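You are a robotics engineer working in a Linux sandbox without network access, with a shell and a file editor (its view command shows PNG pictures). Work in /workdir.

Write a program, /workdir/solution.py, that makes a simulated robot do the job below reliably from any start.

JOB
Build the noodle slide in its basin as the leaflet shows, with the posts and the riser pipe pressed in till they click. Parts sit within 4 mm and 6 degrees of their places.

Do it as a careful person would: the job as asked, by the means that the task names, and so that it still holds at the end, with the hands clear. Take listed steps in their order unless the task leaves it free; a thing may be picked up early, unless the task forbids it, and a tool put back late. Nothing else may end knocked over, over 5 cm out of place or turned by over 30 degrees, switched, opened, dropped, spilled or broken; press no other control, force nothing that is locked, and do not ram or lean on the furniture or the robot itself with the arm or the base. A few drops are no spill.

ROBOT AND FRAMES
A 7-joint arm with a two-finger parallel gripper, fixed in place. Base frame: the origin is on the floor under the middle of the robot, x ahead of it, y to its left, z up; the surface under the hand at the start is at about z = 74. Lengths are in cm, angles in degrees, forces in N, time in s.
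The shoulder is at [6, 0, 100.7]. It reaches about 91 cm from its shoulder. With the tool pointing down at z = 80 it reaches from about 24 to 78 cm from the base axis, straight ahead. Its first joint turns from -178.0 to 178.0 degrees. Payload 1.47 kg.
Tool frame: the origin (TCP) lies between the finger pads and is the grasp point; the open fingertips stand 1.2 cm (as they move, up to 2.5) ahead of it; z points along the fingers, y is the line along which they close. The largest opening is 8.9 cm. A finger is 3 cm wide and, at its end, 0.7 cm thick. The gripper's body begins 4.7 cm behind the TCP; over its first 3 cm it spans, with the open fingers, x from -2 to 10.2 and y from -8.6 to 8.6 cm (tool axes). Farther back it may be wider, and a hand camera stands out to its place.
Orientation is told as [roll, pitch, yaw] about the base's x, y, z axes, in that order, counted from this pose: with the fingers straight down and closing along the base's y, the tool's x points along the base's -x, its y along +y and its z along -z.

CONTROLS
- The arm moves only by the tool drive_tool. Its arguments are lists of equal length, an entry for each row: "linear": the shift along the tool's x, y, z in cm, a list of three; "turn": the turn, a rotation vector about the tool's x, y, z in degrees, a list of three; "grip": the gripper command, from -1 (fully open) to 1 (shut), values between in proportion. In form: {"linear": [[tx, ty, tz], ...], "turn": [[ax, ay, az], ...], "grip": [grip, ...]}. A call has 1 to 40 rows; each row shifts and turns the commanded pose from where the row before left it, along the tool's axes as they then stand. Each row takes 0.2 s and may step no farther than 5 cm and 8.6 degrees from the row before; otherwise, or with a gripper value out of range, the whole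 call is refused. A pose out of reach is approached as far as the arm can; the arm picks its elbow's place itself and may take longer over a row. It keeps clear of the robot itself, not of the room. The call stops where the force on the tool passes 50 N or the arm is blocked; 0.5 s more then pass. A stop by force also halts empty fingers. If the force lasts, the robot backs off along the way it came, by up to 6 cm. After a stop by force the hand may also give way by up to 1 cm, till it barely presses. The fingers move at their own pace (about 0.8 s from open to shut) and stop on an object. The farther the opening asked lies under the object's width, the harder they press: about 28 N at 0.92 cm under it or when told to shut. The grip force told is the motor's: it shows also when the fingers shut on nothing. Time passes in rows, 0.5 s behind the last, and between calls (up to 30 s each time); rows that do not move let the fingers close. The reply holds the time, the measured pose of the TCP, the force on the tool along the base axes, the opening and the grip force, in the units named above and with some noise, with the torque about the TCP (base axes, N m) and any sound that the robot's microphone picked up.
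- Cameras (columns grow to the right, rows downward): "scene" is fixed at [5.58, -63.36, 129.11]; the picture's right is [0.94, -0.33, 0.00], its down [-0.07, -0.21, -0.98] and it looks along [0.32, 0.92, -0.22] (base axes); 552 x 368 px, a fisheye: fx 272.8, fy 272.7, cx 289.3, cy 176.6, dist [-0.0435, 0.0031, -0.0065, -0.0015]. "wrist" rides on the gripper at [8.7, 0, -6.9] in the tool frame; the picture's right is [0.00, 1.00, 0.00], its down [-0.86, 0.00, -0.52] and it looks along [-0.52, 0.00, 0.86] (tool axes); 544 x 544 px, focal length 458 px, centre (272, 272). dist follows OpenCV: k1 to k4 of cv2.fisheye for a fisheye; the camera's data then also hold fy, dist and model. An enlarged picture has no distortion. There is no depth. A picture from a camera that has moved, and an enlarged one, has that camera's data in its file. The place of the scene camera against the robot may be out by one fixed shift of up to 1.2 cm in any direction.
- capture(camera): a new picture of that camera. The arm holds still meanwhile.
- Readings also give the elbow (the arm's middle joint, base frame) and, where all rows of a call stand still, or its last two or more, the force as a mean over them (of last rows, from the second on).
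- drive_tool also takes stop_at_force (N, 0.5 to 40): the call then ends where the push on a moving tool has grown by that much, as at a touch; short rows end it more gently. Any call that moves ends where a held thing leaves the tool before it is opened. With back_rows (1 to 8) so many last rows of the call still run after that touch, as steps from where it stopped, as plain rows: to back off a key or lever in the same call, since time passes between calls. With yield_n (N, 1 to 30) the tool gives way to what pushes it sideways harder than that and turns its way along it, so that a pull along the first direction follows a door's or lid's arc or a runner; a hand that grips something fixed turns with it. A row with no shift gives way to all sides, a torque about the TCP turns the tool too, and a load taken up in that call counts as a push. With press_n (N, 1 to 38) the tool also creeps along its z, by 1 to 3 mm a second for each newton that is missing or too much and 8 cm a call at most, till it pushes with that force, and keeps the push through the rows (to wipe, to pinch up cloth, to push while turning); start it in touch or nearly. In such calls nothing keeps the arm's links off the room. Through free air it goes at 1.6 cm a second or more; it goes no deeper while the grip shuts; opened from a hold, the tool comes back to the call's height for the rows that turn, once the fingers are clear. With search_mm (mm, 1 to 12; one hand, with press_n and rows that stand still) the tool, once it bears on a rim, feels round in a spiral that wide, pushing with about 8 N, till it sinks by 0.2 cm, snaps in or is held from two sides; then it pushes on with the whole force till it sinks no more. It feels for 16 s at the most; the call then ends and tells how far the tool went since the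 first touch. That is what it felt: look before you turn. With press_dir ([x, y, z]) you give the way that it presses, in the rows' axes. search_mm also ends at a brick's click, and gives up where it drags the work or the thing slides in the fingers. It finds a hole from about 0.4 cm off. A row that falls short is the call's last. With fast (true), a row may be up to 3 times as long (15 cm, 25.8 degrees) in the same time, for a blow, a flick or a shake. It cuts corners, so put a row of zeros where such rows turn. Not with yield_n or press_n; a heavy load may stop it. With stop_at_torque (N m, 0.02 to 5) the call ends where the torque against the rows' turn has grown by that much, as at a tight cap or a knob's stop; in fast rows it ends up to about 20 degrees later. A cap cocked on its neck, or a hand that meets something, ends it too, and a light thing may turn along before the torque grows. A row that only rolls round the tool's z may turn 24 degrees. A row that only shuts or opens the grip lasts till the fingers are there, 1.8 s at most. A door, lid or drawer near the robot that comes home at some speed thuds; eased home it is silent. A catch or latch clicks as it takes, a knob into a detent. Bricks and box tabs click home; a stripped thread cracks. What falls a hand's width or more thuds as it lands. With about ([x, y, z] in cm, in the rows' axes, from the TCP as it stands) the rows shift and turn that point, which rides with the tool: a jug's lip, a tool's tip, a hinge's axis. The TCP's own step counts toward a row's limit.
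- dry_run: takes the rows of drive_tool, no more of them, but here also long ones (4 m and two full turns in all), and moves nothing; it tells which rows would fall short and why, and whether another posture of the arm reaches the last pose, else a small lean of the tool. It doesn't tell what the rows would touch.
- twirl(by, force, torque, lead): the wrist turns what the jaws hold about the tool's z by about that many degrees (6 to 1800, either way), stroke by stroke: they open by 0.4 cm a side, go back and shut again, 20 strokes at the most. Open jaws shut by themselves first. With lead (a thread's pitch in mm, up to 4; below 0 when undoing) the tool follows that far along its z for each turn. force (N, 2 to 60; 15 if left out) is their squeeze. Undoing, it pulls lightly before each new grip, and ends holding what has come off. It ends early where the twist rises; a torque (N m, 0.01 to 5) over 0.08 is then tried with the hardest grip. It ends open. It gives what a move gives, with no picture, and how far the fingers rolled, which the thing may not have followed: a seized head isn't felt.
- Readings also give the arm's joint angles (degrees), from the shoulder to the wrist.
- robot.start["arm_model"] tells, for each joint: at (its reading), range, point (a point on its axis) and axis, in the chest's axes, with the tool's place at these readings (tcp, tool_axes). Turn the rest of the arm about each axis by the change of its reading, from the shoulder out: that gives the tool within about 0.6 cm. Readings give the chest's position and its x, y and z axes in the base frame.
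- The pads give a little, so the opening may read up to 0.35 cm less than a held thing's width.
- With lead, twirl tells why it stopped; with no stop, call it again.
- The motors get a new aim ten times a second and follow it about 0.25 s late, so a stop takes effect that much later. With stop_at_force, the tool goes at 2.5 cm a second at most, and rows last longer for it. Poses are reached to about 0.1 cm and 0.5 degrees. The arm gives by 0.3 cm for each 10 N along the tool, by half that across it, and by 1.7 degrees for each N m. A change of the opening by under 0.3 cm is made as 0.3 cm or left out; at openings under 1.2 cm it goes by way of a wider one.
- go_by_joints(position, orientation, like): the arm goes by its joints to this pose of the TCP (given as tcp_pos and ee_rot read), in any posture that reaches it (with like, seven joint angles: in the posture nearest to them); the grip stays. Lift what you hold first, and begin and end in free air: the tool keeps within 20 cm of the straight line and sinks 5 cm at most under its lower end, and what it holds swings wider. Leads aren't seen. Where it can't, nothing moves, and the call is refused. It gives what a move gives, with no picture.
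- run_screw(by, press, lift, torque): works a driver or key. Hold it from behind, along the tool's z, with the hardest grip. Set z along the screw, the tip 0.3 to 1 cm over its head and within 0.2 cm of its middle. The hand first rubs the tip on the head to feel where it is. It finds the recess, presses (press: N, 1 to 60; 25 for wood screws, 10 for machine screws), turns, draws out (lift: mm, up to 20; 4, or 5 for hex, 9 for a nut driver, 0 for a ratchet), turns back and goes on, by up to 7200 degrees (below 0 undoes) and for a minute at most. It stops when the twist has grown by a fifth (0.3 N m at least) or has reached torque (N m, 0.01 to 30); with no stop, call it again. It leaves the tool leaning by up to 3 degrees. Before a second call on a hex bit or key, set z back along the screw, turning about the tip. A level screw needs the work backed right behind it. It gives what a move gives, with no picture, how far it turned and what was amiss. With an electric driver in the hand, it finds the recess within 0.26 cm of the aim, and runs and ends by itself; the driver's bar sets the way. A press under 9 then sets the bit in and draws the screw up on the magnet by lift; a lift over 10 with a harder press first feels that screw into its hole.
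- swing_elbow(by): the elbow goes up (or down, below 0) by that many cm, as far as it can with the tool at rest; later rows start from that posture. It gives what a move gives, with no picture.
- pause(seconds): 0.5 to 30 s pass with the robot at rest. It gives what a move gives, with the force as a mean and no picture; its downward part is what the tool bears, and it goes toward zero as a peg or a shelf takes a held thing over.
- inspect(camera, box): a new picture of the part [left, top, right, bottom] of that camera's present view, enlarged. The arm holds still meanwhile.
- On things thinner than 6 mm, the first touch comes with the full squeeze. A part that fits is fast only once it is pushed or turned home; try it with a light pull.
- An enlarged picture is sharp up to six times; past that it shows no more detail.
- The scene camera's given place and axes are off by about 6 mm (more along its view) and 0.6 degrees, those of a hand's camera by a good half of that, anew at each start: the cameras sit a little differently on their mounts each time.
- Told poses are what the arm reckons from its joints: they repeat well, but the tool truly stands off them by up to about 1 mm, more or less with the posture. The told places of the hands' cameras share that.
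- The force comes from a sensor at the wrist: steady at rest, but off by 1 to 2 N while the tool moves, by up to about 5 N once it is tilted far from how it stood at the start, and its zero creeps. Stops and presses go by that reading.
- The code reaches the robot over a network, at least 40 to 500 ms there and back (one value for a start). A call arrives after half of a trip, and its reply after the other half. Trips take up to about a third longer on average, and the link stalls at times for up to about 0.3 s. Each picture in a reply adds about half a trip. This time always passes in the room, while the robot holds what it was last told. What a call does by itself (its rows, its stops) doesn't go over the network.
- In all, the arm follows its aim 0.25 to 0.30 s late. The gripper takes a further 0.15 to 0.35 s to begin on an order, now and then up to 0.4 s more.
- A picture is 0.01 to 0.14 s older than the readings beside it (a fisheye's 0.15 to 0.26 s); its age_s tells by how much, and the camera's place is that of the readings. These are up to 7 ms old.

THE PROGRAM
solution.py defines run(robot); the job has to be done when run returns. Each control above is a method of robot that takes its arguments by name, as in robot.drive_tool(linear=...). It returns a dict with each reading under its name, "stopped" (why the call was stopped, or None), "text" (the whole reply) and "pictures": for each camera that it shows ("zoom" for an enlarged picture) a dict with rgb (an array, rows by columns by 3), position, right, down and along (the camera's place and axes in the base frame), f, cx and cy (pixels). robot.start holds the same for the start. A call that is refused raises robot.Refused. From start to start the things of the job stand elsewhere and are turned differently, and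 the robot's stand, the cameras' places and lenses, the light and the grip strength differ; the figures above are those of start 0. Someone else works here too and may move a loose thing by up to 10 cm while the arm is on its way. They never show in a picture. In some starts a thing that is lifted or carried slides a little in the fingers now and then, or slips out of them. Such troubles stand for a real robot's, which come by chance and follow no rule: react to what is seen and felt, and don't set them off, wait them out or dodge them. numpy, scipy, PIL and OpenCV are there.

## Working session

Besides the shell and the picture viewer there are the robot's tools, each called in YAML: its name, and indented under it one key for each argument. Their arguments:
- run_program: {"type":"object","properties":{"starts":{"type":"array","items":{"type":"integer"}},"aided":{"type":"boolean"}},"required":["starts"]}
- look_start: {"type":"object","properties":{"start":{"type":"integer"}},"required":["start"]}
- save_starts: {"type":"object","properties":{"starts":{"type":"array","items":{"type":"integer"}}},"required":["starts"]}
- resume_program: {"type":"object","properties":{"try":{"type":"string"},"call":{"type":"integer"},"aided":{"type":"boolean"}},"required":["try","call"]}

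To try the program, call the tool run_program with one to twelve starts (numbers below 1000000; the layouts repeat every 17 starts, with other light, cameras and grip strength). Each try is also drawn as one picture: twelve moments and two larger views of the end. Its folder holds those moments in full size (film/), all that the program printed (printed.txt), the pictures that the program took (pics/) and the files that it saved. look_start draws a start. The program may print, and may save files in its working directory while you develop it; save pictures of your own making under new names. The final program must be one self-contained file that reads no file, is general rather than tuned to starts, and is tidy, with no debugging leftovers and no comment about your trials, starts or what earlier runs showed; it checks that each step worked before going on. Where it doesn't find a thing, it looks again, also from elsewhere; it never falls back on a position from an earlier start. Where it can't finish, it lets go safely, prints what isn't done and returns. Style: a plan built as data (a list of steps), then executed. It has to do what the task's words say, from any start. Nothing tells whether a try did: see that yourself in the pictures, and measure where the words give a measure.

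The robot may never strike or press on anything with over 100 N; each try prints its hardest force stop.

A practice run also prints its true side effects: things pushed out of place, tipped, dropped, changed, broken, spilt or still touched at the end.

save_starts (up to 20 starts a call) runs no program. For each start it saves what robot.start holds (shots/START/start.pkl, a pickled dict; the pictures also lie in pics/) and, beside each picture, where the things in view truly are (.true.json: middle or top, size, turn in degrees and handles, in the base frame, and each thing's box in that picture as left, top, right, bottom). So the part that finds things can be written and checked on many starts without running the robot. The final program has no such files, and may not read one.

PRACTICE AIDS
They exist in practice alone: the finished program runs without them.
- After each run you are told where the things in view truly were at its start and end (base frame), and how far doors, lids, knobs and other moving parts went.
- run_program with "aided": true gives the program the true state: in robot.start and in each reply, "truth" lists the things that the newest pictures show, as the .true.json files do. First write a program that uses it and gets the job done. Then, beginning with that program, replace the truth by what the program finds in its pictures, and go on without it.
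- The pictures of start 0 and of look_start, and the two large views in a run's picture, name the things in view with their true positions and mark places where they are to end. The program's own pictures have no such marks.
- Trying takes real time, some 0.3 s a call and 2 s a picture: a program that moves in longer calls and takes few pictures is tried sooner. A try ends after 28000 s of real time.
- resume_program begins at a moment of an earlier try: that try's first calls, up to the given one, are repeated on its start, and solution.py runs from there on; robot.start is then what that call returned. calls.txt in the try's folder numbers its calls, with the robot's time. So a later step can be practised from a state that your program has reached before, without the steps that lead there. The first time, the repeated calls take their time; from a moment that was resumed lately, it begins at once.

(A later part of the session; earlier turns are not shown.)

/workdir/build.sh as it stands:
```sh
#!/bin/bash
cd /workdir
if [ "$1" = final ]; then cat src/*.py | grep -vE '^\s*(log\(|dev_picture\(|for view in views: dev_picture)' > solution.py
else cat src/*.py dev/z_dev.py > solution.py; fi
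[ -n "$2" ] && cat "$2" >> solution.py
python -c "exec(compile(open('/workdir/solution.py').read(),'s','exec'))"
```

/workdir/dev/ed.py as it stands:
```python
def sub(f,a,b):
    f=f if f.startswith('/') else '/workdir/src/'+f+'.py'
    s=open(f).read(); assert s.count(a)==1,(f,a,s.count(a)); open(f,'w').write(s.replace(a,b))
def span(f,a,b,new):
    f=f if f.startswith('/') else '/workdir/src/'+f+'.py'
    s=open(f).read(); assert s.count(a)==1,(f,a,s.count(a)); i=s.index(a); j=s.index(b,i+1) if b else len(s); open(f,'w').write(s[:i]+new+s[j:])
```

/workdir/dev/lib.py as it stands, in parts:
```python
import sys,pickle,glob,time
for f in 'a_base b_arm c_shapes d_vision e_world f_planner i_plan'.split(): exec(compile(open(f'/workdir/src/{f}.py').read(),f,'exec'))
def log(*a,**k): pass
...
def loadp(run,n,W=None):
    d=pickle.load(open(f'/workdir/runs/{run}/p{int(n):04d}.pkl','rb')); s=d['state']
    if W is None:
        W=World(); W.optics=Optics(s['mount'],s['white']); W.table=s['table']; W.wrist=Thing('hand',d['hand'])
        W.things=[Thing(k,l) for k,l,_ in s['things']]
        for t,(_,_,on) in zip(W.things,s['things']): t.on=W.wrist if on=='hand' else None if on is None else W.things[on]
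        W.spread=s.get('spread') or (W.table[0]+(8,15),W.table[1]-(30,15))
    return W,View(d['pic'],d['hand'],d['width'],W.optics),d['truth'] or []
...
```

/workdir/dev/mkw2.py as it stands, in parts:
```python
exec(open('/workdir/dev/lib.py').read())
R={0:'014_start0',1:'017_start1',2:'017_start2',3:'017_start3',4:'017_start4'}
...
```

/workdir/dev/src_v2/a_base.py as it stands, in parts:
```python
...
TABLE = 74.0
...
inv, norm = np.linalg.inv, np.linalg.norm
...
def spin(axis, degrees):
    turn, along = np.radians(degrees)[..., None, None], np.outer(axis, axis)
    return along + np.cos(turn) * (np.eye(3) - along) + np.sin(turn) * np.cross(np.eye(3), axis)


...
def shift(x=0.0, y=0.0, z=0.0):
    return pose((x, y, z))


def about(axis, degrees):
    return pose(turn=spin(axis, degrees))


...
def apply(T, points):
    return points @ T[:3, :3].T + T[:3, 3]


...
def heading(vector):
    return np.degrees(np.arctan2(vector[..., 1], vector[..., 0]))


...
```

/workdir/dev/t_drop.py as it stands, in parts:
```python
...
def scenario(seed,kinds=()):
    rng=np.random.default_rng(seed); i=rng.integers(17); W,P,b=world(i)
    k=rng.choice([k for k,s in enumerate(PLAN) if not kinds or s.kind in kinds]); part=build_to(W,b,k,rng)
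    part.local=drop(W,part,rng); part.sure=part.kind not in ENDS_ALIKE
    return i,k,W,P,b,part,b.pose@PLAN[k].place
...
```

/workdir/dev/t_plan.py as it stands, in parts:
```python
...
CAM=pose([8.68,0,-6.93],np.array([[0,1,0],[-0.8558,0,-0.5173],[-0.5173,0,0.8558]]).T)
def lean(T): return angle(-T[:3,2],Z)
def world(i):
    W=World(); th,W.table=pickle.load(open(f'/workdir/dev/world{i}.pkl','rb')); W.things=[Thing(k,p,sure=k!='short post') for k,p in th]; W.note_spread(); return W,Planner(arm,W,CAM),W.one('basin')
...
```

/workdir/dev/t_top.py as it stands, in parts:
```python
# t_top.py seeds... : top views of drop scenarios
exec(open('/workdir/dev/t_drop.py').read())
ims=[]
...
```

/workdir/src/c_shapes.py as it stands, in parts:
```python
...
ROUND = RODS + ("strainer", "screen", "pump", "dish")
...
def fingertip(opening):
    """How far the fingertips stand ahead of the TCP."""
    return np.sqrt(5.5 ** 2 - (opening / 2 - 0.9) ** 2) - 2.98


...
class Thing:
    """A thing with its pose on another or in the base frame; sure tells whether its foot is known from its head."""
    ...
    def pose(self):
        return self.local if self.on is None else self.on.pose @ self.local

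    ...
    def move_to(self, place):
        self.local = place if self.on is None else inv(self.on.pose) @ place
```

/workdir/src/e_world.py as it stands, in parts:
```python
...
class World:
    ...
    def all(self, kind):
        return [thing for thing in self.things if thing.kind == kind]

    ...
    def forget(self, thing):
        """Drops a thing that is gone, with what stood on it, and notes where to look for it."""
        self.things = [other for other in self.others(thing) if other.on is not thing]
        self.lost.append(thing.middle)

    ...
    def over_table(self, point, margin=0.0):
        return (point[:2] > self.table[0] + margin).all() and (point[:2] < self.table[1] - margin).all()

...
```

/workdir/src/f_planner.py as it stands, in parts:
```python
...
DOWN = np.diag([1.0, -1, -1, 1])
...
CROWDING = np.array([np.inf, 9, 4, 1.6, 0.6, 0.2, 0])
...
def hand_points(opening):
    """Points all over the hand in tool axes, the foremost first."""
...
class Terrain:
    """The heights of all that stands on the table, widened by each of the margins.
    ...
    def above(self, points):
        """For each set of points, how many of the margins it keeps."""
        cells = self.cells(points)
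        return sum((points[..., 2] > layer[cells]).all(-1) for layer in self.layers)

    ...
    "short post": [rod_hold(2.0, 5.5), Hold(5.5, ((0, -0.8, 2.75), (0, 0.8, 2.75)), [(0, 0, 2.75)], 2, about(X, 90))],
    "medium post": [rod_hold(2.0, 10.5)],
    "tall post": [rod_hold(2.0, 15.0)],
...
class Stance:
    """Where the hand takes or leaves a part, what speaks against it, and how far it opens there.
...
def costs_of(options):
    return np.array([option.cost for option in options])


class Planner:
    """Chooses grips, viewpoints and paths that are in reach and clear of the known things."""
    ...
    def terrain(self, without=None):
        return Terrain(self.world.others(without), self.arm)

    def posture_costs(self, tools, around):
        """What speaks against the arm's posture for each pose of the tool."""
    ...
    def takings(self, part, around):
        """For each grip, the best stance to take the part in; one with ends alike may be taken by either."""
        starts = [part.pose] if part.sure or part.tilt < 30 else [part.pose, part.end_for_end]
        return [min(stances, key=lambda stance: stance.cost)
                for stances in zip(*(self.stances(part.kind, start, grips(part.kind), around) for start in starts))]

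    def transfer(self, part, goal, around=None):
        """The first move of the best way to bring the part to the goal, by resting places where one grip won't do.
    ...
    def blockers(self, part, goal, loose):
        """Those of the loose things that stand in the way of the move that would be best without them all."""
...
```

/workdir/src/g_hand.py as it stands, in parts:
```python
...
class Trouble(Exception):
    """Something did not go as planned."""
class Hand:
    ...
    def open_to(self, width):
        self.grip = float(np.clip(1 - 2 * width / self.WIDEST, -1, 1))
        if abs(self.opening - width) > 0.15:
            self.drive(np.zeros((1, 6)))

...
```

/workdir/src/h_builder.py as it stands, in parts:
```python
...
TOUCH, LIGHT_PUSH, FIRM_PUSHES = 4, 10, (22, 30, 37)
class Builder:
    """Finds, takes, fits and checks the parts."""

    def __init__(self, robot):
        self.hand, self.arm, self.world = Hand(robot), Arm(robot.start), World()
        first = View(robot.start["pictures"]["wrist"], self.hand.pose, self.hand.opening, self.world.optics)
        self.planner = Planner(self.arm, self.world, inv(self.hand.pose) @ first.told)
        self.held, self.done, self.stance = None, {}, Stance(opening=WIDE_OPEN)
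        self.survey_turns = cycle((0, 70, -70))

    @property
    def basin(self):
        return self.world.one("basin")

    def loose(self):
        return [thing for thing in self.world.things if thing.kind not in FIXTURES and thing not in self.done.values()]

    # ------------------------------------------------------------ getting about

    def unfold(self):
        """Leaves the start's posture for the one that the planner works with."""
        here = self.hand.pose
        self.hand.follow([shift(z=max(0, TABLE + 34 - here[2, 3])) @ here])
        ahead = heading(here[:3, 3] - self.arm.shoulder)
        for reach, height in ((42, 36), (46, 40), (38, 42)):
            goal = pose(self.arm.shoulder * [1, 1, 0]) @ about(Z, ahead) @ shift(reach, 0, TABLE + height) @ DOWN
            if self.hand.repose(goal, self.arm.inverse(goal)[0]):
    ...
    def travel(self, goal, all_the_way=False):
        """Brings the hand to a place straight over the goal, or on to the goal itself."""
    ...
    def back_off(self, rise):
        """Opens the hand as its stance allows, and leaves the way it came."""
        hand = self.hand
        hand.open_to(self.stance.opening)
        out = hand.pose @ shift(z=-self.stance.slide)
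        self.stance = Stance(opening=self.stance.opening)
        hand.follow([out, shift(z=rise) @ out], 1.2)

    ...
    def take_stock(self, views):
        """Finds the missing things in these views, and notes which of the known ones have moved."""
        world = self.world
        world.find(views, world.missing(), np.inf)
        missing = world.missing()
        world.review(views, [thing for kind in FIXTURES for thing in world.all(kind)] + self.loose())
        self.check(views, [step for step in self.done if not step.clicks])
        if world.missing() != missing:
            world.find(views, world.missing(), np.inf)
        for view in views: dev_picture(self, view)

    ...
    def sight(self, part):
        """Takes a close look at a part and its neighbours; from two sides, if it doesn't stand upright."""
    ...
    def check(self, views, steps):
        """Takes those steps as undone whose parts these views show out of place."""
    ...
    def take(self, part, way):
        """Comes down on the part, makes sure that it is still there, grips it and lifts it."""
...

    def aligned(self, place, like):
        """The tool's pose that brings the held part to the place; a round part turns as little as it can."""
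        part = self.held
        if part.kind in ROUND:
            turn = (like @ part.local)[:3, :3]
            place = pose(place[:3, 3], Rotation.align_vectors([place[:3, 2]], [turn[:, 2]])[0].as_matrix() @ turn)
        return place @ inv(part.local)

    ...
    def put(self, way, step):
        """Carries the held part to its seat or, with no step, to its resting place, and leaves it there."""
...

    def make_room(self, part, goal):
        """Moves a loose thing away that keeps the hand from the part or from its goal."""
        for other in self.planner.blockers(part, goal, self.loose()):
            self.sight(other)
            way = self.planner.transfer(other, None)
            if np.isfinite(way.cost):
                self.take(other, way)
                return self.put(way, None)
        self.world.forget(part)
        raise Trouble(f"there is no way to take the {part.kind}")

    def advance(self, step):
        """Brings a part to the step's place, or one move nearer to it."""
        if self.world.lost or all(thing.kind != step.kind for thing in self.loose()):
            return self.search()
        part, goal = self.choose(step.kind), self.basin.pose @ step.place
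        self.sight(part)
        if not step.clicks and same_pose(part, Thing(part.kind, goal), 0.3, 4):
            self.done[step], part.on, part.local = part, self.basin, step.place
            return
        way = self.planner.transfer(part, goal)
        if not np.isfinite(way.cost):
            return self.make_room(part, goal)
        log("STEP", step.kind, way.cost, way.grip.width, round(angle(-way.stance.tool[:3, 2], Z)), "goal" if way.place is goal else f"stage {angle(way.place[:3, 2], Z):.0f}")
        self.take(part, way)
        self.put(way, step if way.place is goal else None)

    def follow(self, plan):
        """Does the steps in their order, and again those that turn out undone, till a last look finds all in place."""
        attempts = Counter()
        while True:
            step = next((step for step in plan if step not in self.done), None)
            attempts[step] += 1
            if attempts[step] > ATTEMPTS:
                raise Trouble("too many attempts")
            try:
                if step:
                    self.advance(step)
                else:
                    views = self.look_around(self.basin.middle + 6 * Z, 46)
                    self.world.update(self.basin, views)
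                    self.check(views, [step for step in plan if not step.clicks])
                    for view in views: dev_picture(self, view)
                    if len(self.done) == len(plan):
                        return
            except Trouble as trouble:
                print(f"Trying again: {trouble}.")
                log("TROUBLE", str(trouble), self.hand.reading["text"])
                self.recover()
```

View /workdir/pics/a.png

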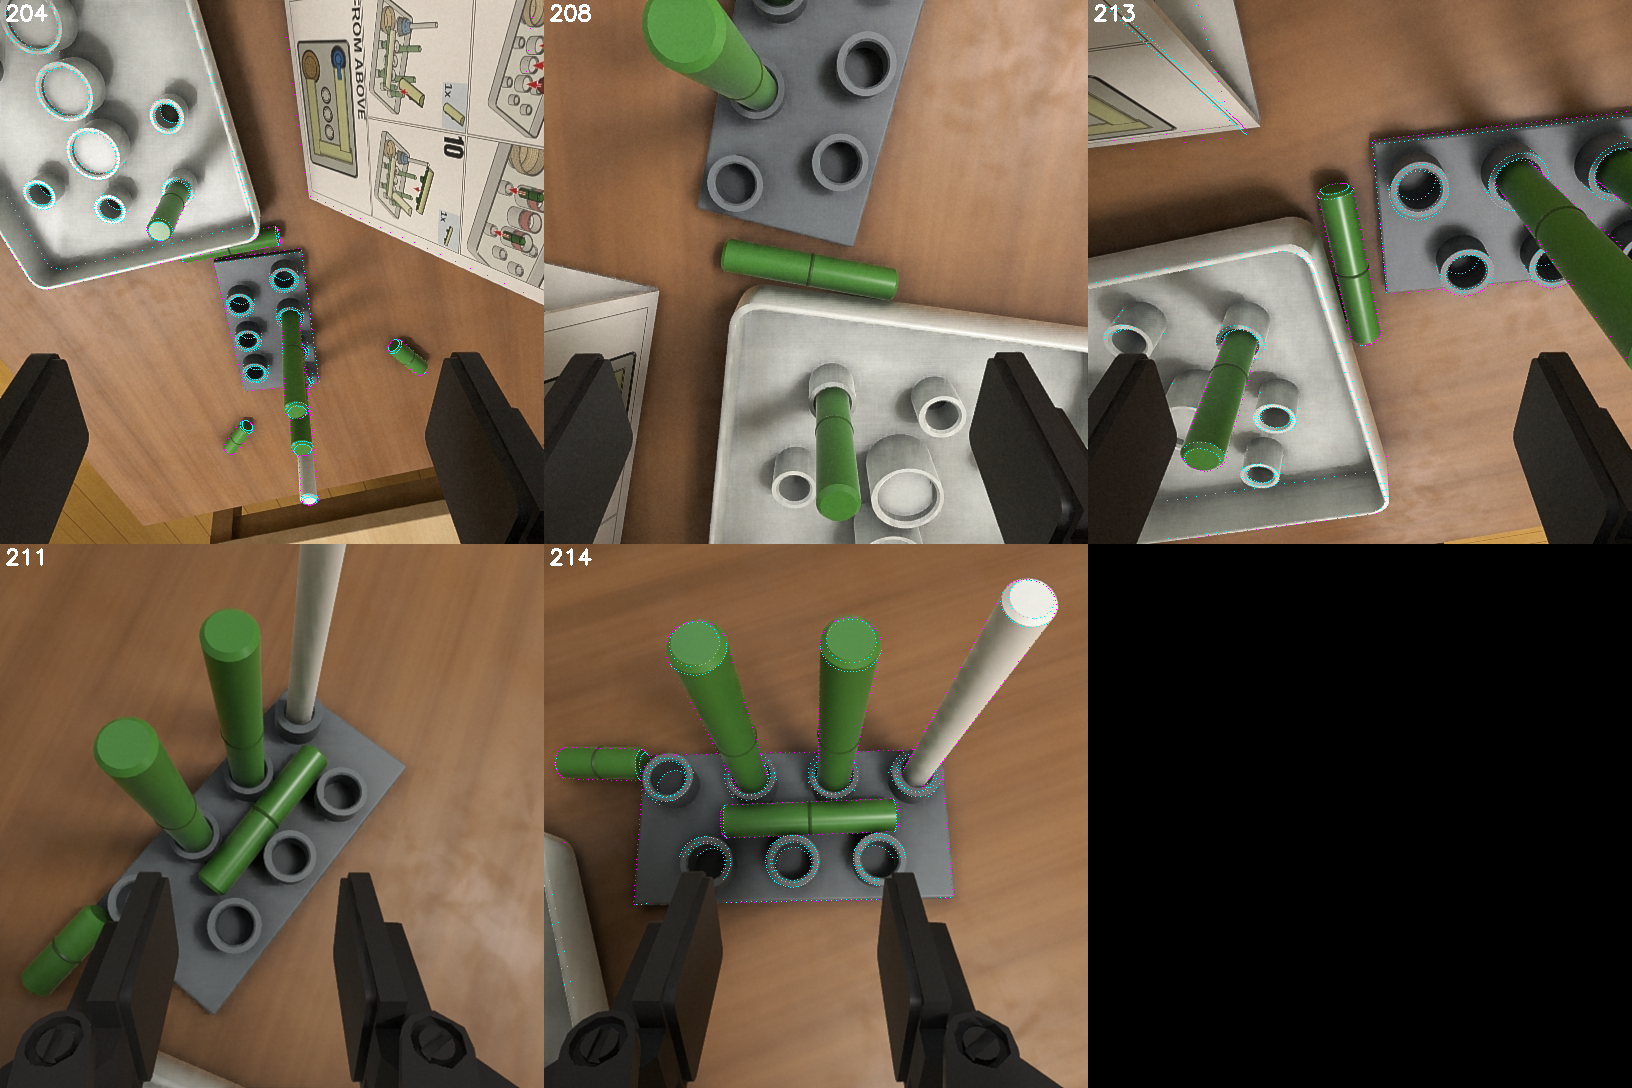

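```bash
cd /workdir && cat > /tmp/e.py <<'EOF'
from ed import *
s=open('/workdir/src/f_planner.py').read()
s+='''
    def presses(self, part, around):
        """Poses in which the tips of the shut fingers bear on the part from above, and what speaks against each."""
        shape, points, itself = part.shape, hand_points(0), Terrain([part], self.arm, (0,))
        level = shape.normals[shape.point_faces] @ part.pose[2, :3] > 0.93
        spots = apply(part.pose, shape.points[level][:10])
        tilts = [pose()] + [about(axis, tilt) for axis in (X, Y) for tilt in (-62, -45, -25, 25, 45, 62)]
        tools = []
        for yaw, tilt in product(range(0, 360, 30), tilts):
            turn = about(Z, part.bearing + yaw) @ tilt @ DOWN
            lowest = np.sign(-turn[2, :3].round(3)) * (1.6, 0.72, fingertip(0))
            tools += [pose(spot) @ turn @ pose(-lowest) for spot in spots]
        tools = np.reshape(tools, (-1, 4, 4))
        tools = tools[(itself.room(shift(z=0.35) @ tools, points) > 0) & (around.room(tools, points) > 0)]
        return tools, self.posture_costs(tools, around)

    def drag(self, part):
        """For a part that no grip gets at: where to press on it, and the shift that draws it into the open."""
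        around, best = self.terrain(part), (np.inf, None, None)
        tools, costs = self.presses(part, around)
        tools, costs = tools[np.isfinite(costs)], costs[np.isfinite(costs)]
        for yaw, length in product(range(0, 360, 30), (5, 9, 13)):
            path = [pose(far * spin(Z, part.bearing + yaw)[:, 0]) for far in range(1, length + 1)]
            moved = Thing(part.kind, path[-1] @ part.pose, sure=part.sure)
            rubbing = max((around.above(apply(step, part.cloud + 0.4 * Z)[:, None]) == 0).mean() for step in path)
            if len(tools) and rubbing < 0.06 and self.world.over_table(moved.middle, 8):
                room = np.min([around.room(shift(z=0.2) @ step @ tools, hand_points(0)) for step in path], 0)
                total = costs + CROWDING[room] + self.posture_costs(path[-1] @ tools, around) + 100 * rubbing
                if total.min() < best[0]:
                    total += costs_of(self.takings(moved, around)).min()
                    if total.min() < best[0]:
                        best = total.min(), tools[total.argmin()], path[-1]
        return best[1:]
'''
open('/workdir/src/f_planner.py','w').write(s)
sub('c_shapes','''    @property
    def cloud(self):
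''','''    @property
    def bearing(self):
        """The heading of its length, as it lies."""
        return heading(self.pose[:3, 2 if self.kind in ROUND else 0])

    @property
    def cloud(self):
''')
span('h_builder','''    def make_room(self''','''    def advance(''','''    def make_room(self, part, goal):
        """Draws a part that no grip gets at into the open, or moves a loose thing out of the hand's way."""
        planner = self.planner
        if not np.isfinite(costs_of(planner.takings(part, planner.terrain(part)))).any():
            tool, move = planner.drag(part)
            if tool is not None:
                return self.drag(part, tool, move)
        for other in planner.blockers(part, goal, self.loose()):
            self.sight(other)
            way = planner.transfer(other, None)
            if np.isfinite(way.cost):
                self.take(other, way)
                return self.put(way, None)
        self.world.forget(part)
        raise Trouble(f"there is no way to take the {part.kind}")

''')
sub('h_builder','''    def aligned(self, place, like):
''','''    def drag(self, part, tool, move):
        """Presses lightly on the part with the shut fingers and slides it along, to be found and taken anew."""
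        hand = self.hand
        hand.open_to(0)
        self.stance = Stance()
        self.planner.failed.append(tool)
        self.travel(tool)
        hand.move([shift(z=1.5) @ tool], 1, stop_at_force=TOUCH + 1)
        if hand.follow([shift(z=-0.7) @ tool], 0.13, stop_at_force=TOUCH - 1):
            raise Trouble(f"the {part.kind} is not felt")
        log("DRAG", part.kind, move[:3, 3], (hand.pose - tool)[:3, 3], hand.reading["text"])
        hand.follow([move @ hand.pose], 0.3, press_n=TOUCH + 1, press_dir=(-hand.pose[2, :3]).tolist())
        log("dragged", (hand.pose - tool)[:3, 3], hand.reading["text"])
        self.back_off(5.5)
        part.move_to(move @ part.pose)
        self.world.forget(part)

    def aligned(self, place, like):
''')
sub('h_builder','''    # ------------------------------------------------------------ getting about
''','''    def exposed(self):
        """The done steps whose parts merely sit in their seats, with nothing fitted into them since."""
        return [step for step in self.done if not step.clicks and not any(
            later.number > step.number and (later.place == step.place)[:2, 3].all() for later in self.done)]

    # ------------------------------------------------------------ getting about
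''')
sub('h_builder','''self.check(views, [step for step in self.done if not step.clicks])''','''self.check(views, self.exposed())''')
sub('h_builder','''self.check(views, [step for step in plan if not step.clicks])''','''self.check(views, self.exposed())''')
EOF
PYTHONPATH=dev python /tmp/e.py; cat > /tmp/t.py <<'EOF'
exec(open('/workdir/dev/t_drop.py').read()); 
_l=open('/workdir/dev/lib.py').read(); exec(_l[_l.index('def log'):])
def show(P,part):
    t0=time.time(); tool,move=P.drag(part); print(part.kind,None if tool is None else (move[:3,3].round(1),(tool[:3,3]-part.middle).round(1),round(lean(tool)),tool[2,1].round(2)),round(time.time()-t0,1))
for r,n in (('023_start5',213),('023_start13',214)):
    W,v,T=loadp(r,n); P=Planner(arm,W,CAM); part=[t for t in W.all('medium post') if t.tilt>30][0]; part.sure=False; show(P,part)
for seed in (104,117,128):
    i,k,W,P,b,part,goal=scenario(seed); show(P,part)
EOF
python /tmp/t.py
```

```text
medium post (array([ 5. , -0.6,  0. ]), array([ 3.1, -0.7,  3.4]), 0, np.float64(0.0)) 0.8
medium post (array([ -3.8, -12.4,   0. ]), array([-0.5,  2.7,  3.2]), 45, np.float64(0.71)) 3.3
short chute None 3.2
short chute (array([-3.6,  8.2,  0. ]), array([-5.3, -0.8,  5.5]), 45, np.float64(0.0)) 3.3
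tall post (array([-9. , -0.6,  0. ]), array([-6.2, -0.1,  3.4]), 0, np.float64(0.0)) 2.2
```

```bash
cd /workdir && cat dev/x_drop.py > /tmp/x.py; cat >> /tmp/x.py <<'EOF'
CHANCE = {"medium post": 0}
_f2 = Builder.follow
Builder.follow = lambda self, plan: _f2(self, [s for s in plan if s not in self.done])
EOF
dev/resume.sh 023_start13 214 /tmp/x.py
```

```text
(no output)
```

resume_program:
  try: "023_start13"
  call: 214
  aided: true

```text
start 13: the program ran to its end; ended at 527 s after 91 calls; force stops 0; side effects: none; picture: runs/024_start13/film.png
truly, at the start (base frame, cm): noodle basin middle [44.4, 15.9, 76.1], turned -91.0 degrees; long chute middle [49.1, 39.8, 76.7], turned 176.0 degrees; short chute middle [44.5, 66.0, 76.5], turned 175.0 degrees; long chute middle [45.3, 48.8, 76.7], turned -178.0 degrees; relish dish middle [38.8, 56.8, 75.6], turned 115.0 degrees; relish dish middle [25.0, 23.6, 75.6], turned -111.0 degrees; relish dish middle [27.9, 45.1, 75.6], turned 1.0 degrees; pump screen middle [59.2, -35.5, 75.8], turned 62.0 degrees; water pump middle [30.9, -25.3, 77.6], turned 62.0 degrees; pump spout middle [30.0, 61.9, 75.8], turned -101.0 degrees; noodle strainer middle [31.0, -15.7, 76.2], turned -4.0 degrees; short post middle [59.8, -5.4, 75.4], turned 73.0 degrees; short post middle [28.0, -4.2, 75.0], turned -15.0 degrees; medium post middle [48.0, -19.4, 80.0], turned -108.0 degrees; medium post middle [56.9, -9.2, 80.0], turned -108.0 degrees; tall post middle [55.3, -13.9, 82.3], turned -108.0 degrees
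truly, at the end (base frame, cm): noodle basin middle [45.4, 21.3, 76.1], turned -81.0 degrees; long chute middle [48.8, 42.6, 76.7], turned -171.0 degrees; short chute middle [44.5, 66.0, 76.5], turned 175.0 degrees; long chute middle [45.3, 48.8, 76.7], turned -178.0 degrees; relish dish middle [38.8, 56.8, 75.6], turned 115.0 degrees; relish dish middle [25.0, 23.6, 75.6], turned -111.0 degrees; relish dish middle [27.9, 45.1, 75.6], turned 1.0 degrees; pump screen middle [50.2, 35.7, 76.6], turned 63.0 degrees; water pump middle [50.2, 35.7, 78.4], turned 153.0 degrees; pump spout middle [30.0, 61.9, 75.8], turned -101.0 degrees; noodle strainer middle [37.6, 31.3, 77.0], turned 146.0 degrees; short post middle [59.6, -5.5, 75.0], turned 158.0 degrees; short post middle [28.0, -4.2, 75.0], turned -15.0 degrees; medium post middle [50.8, -28.6, 75.8], turned -19.0 degrees; medium post middle [52.8, 10.6, 80.1], turned -166.0 degrees; tall post middle [54.3, -27.0, 82.3], turned -114.0 degrees
GAVE UP medium post
Not done: step 4 (dish), step 4 (dish), step 4 (dish), step 5 (short post), step 5 (short post), step 6 (medium post), step 7 (riser), step 7 (tall post), step 7 (tall post), step 8 (long chute), step 9 (short chute), step 10 (long chute), step 11 (spout)
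VERIFY 0.16 cm 0.0 deg dish MISSING dish MISSING dish MISSING long chute MISSING short chute MISSING long chute MISSING spout MISSING
```

```bash
cd /workdir && cut -c1-230 runs/024_start13/log.txt | grep -v " match " | head -50
```

```text
#7 353s update medium post (-0.03 -0.07 0.12) [s1.0 c1.00 e0.75 k0.99] TRUE-EST (-0.12 0.09 -0.06) tilt 90
#11 373s DRAG medium post (-3.8 -12.43 0) (0.01 0 -0.17) F: [0.6, 0.8, 0.3] | w: 0.0 | stopped in row 16: touch
#13 383s dragged (-3.84 -12.56 -0.32) F: [0.9, 3.4, 5.6] | w: 0.0
#26 400s update rack (-0.02 -0.05 0) [s0.8 c0.13 e0.10 k0.03]
#26 400s searched []
#36 426s update medium post (-0.06 -0.1 0.17) [s1.0 c1.00 e0.63 k1.00] TRUE-EST (-0.07 0.02 -0.09) tilt 90
#36 426s update tall post (-0.06 -0.09 -0.04) [s1.0 c0.99 e0.64 k0.97] TRUE-EST (-0.09 0.01 0.08) tilt 9
#41 446s DRAG medium post (4.4 12.23 0) (-0.04 -0.09 -0.14) F: [-0.1, 0.7, 0.3] | w: 0.0 | stopped in row 16: touch
#43 456s dragged (4.46 12.19 -1.63) F: [0.1, 0.5, 0.2] | w: 0.0 | the wrist leant on something, up to 12 N
#59 475s update rack (-0.1 0.03 0) [s0.9 c0.73 e0.49 k0.52]
#59 475s update riser (-0.08 -0.01 0.02) [s0.9 c0.72 e0.12 k0.01]
#59 475s update tall post (-0.01 0.06 0.14) [s1.0 c0.00 e0.28 k0.01] TRUE-EST (3.12 9.31 -0.08) tilt 8
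#59 475s update medium post (0.01 -0.02 0) [s0.9 c0.86 e0.47 k0.67] TRUE-EST (-2.14 2.34 -4.25) tilt 90
#59 475s searched []
#62 487s update medium post (-0.02 -0.1 0) [s0.5 c0.82 e0.28 k0.16] TRUE-EST (-2.12 2.43 -4.25) tilt 90
#62 487s update rack (-0.05 -0.02 0) [s0.8 c0.59 e0.43 k0.46]
#62 487s TROUBLE things are not where they were F: [0.6, 0.1, -0.6] | w: 8.78
#75 504s update rack (-0.09 0.01 0) [s0.9 c0.68 e0.46 k0.47]
#75 504s update riser (0.74 0.36 0.33) [s1.0 c0.99 e0.62 k0.50]
#75 504s update medium post (0.02 0 0) [s0.6 c0.92 e0.40 k0.72] TRUE-EST (-3.92 -2.33 -4.25) tilt 90
#75 504s searched []
#78 508s update medium post (-0.05 -0.01 0) [s0.7 c0.84 e0.35 k0.53] TRUE-EST (-3.87 -2.32 -4.25) tilt 90
#78 508s update rack (-0.07 0.04 0) [s0.8 c0.63 e0.41 k0.39]
#78 508s TROUBLE things are not where they were F: [0.6, 0.1, -0.4] | w: 8.85
#91 526s update rack (-0.1 0.02 0) [s0.9 c0.68 e0.46 k0.47]
#91 526s update medium post (-0.2 -0.09 -0.03) [s0.8 c0.99 e0.46 k0.80] TRUE-EST (-3.69 -2.01 -4.2) tilt 90
#91 526s searched []
#91 526s GAVE UP medium post
#91 526s VERIFY worst 0.16 cm 0.0 deg dish MISSING dish MISSING dish MISSING long chute MISSING short chute MISSING long chute MISSING spout MISSING
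#91 526s END 759 cpu 40 MB 311
```

View /workdir/runs/024_start13/film.png

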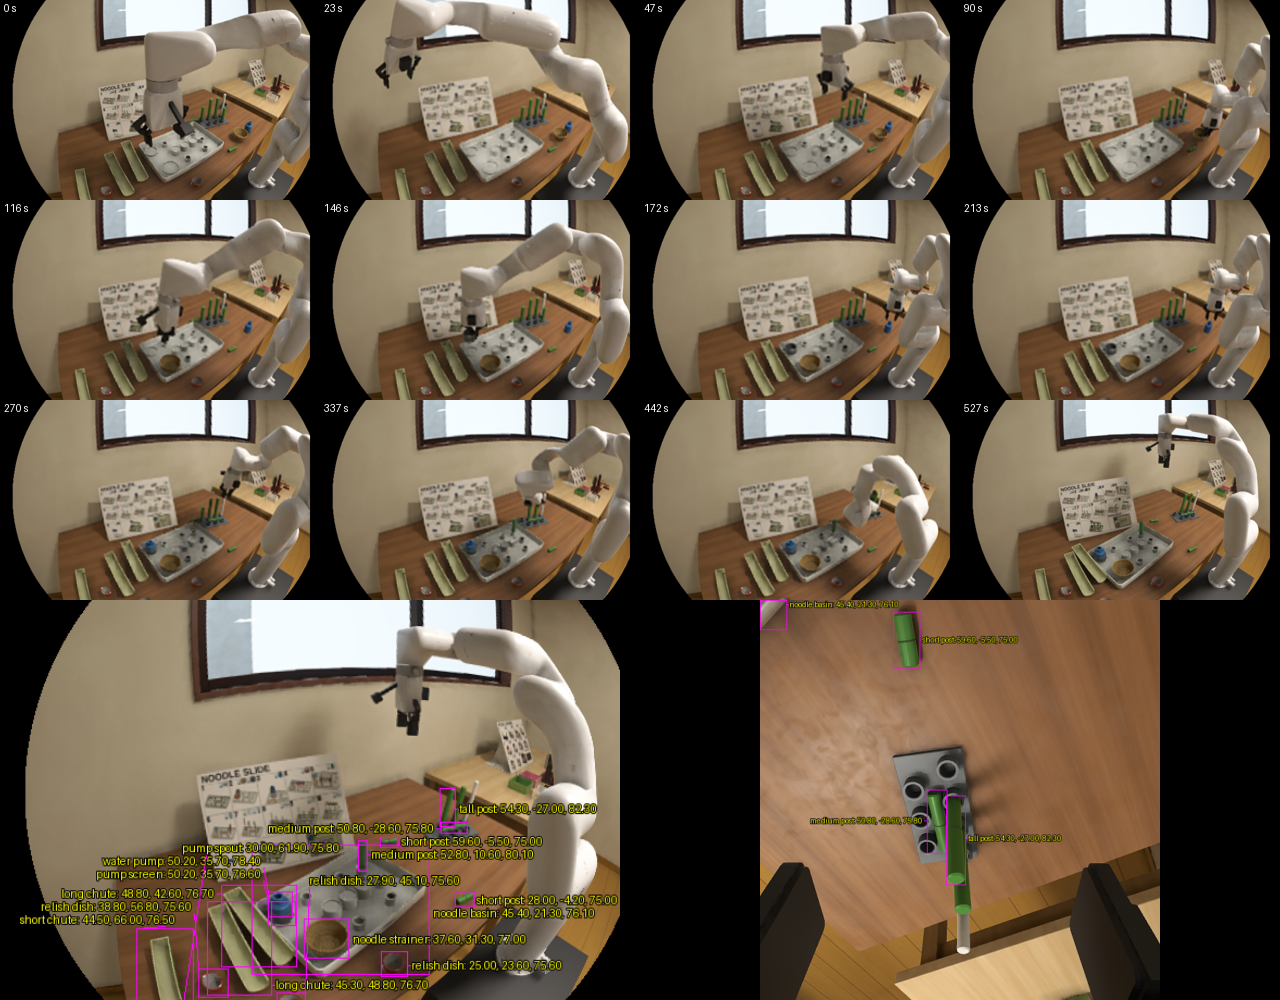

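```bash
cd /workdir && cat > /tmp/e.py <<'EOF'
from ed import *
span('f_planner','''    def presses(self, part, around):''','','''    def behind(self, part, way):
        """Poses in which the tips of the shut fingers stand just behind the part, to push it this way."""
        cloud, tools = part.cloud, []
        cloud = cloud[abs((cloud - part.middle) @ np.cross(Z, way)) < 0.7]
        along = (cloud - part.middle) @ way
        rear = part.middle + along.min() * way
        rear[2] = max(cloud[along < along.min() + 1, 2].max() - 0.8, TABLE + 0.5)
        tilts = [pose()] + [about(axis, tilt) for axis in (X, Y) for tilt in (-45, -25, 25, 45)]
        for yaw, tilt in product(range(0, 360, 45), tilts):
            turn = about(Z, heading(way) + yaw) @ tilt @ DOWN
            lowest = np.sign(-turn[2, :3].round(3)) * (1.6, 0.72, fingertip(0))
            tools += [pose(rear - gap * way) @ turn @ pose(-lowest) for gap in (1.3, 2.2)]
        tools = np.array(tools)
        return tools[Terrain([part], self.arm, (0.25,)).room(tools, hand_points(0)) > 0]

    def nudge(self, part):
        """For a part that no grip gets at: where the shut fingers begin and end a push that brings it into the open."""
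        around, best = self.terrain(part), (np.inf, None, None)
        for yaw in range(0, 360, 30):
            way = spin(Z, part.bearing + yaw)[:, 0]
            tools, costs, rubbing = self.behind(part, way), 0, 0
            for far in range(15):
                there, moved = pose(far * way) @ tools, Thing(part.kind, pose(max(far - 1, 0) * way) @ part.pose)
                costs = np.maximum(costs, CROWDING[around.room(there, hand_points(0))]
                                   + 3 * self.posture_costs(there, around))
                rubbing = max(rubbing, (around.above((moved.cloud + 0.4 * Z)[:, None]) == 0).mean())
                if costs.min(initial=np.inf) >= best[0] or rubbing > 0.06 or not self.world.over_table(moved.middle, 8):
                    break
                if far in (6, 10, 14):
                    total = costs.min() + 100 * rubbing + costs_of(self.takings(moved, around)).min()
                    if total < best[0]:
                        best = total, tools[costs.argmin()], there[costs.argmin()]
        return best[1:]
''')
sub('h_builder','''            tool, move = planner.drag(part)
            if tool is not None:
                return self.drag(part, tool, move)
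''','''            start, end = planner.nudge(part)
            if start is not None:
                return self.nudge(part, start, end)
''')
sub('h_builder','"""Draws a part that no grip','"""Pushes a part that no grip')
span('h_builder','''    def drag(self''','''    def aligned(''','''    def nudge(self, part, start, end):
        """Pushes the part along with the shut fingers, to be found and taken anew."""
        hand = self.hand
        hand.open_to(0)
        self.stance = Stance()
        self.planner.failed.append(start)
        self.travel(start)
        hand.move([shift(z=3) @ start], 1, stop_at_force=TOUCH + 1)
        hand.move([start], 0.3, stop_at_force=TOUCH - 1)
        hand.follow([end], 0.3, stop_at_force=TOUCH - 1)
        log("NUDGE", part.kind, (end - start)[:3, 3], (hand.pose - start)[:3, 3], hand.reading["text"])
        part.move_to(hand.pose @ inv(start) @ part.pose)
        self.world.forget(part)
        self.back_off(5.5)

''')
EOF
PYTHONPATH=dev python /tmp/e.py; sed -i 's/tool,move=P.drag(part)/tool,move=P.nudge(part)/; s/(move\[:3,3\].round(1)/((move-tool)[:3,3].round(1)/' /tmp/t.py; cp /tmp/t.py dev/t_nudge.py; python /tmp/t.py
```

```text
medium post None 0.4
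medium post None 0.3
short chute None 1.9
short chute None 0.5
tall post None 0.5
```

```bash
cd /workdir && ls && wc -l src/*.py && ls dev && cat build.sh
```

```text
build.sh
dev
pics
runs
shots
solution.py
src
start0
    71 src/a_base.py
    70 src/b_arm.py
   209 src/c_shapes.py
   447 src/d_vision.py
   195 src/e_world.py
   409 src/f_planner.py
    93 src/g_hand.py
   452 src/h_builder.py
    41 src/i_plan.py
    12 src/j_run.py
  1999 total
basin_fit.pkl
col.npy
data.py
e1.py
e2.py
e3.py
e4.py
ed.py
explib.py
kin.py
lib.py
m_basin.py
m_chute.py
m_leaf.py
m_parts.py
m_post.py
m_ring.py
mfit.py
mkw2.py
mkworlds.py
mm.py
mont.py
rect.py
resume.sh
rp.py
src_v1
src_v2
t_all.py
t_any.py
t_arm.py
t_armshape.py
t_cal.py
t_chute.py
t_col.py
t_col2.py
t_dbg.py
t_drop.py
t_miss.py
t_nudge.py
t_plan.py
t_scr.py
t_top.py
t_vis.py
unused.py
world0.pkl
world1.pkl
world10.pkl
world11.pkl
world12.pkl
world13.pkl
world14.pkl
world15.pkl
world16.pkl
world2.pkl
world3.pkl
world4.pkl
world5.pkl
world6.pkl
world7.pkl
world8.pkl
world9.pkl
x_drop.py
x_pull.py
z_dev.py
#!/bin/bash
cd /workdir
if [ "$1" = final ]; then cat src/*.py | grep -vE '^\s*(log\(|dev_picture\(|for view in views: dev_picture)' > solution.py
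else cat src/*.py dev/z_dev.py > solution.py; fi
[ -n "$2" ] && cat "$2" >> solution.py
python -c "exec(compile(open('/workdir/solution.py').read(),'s','exec'))"
```

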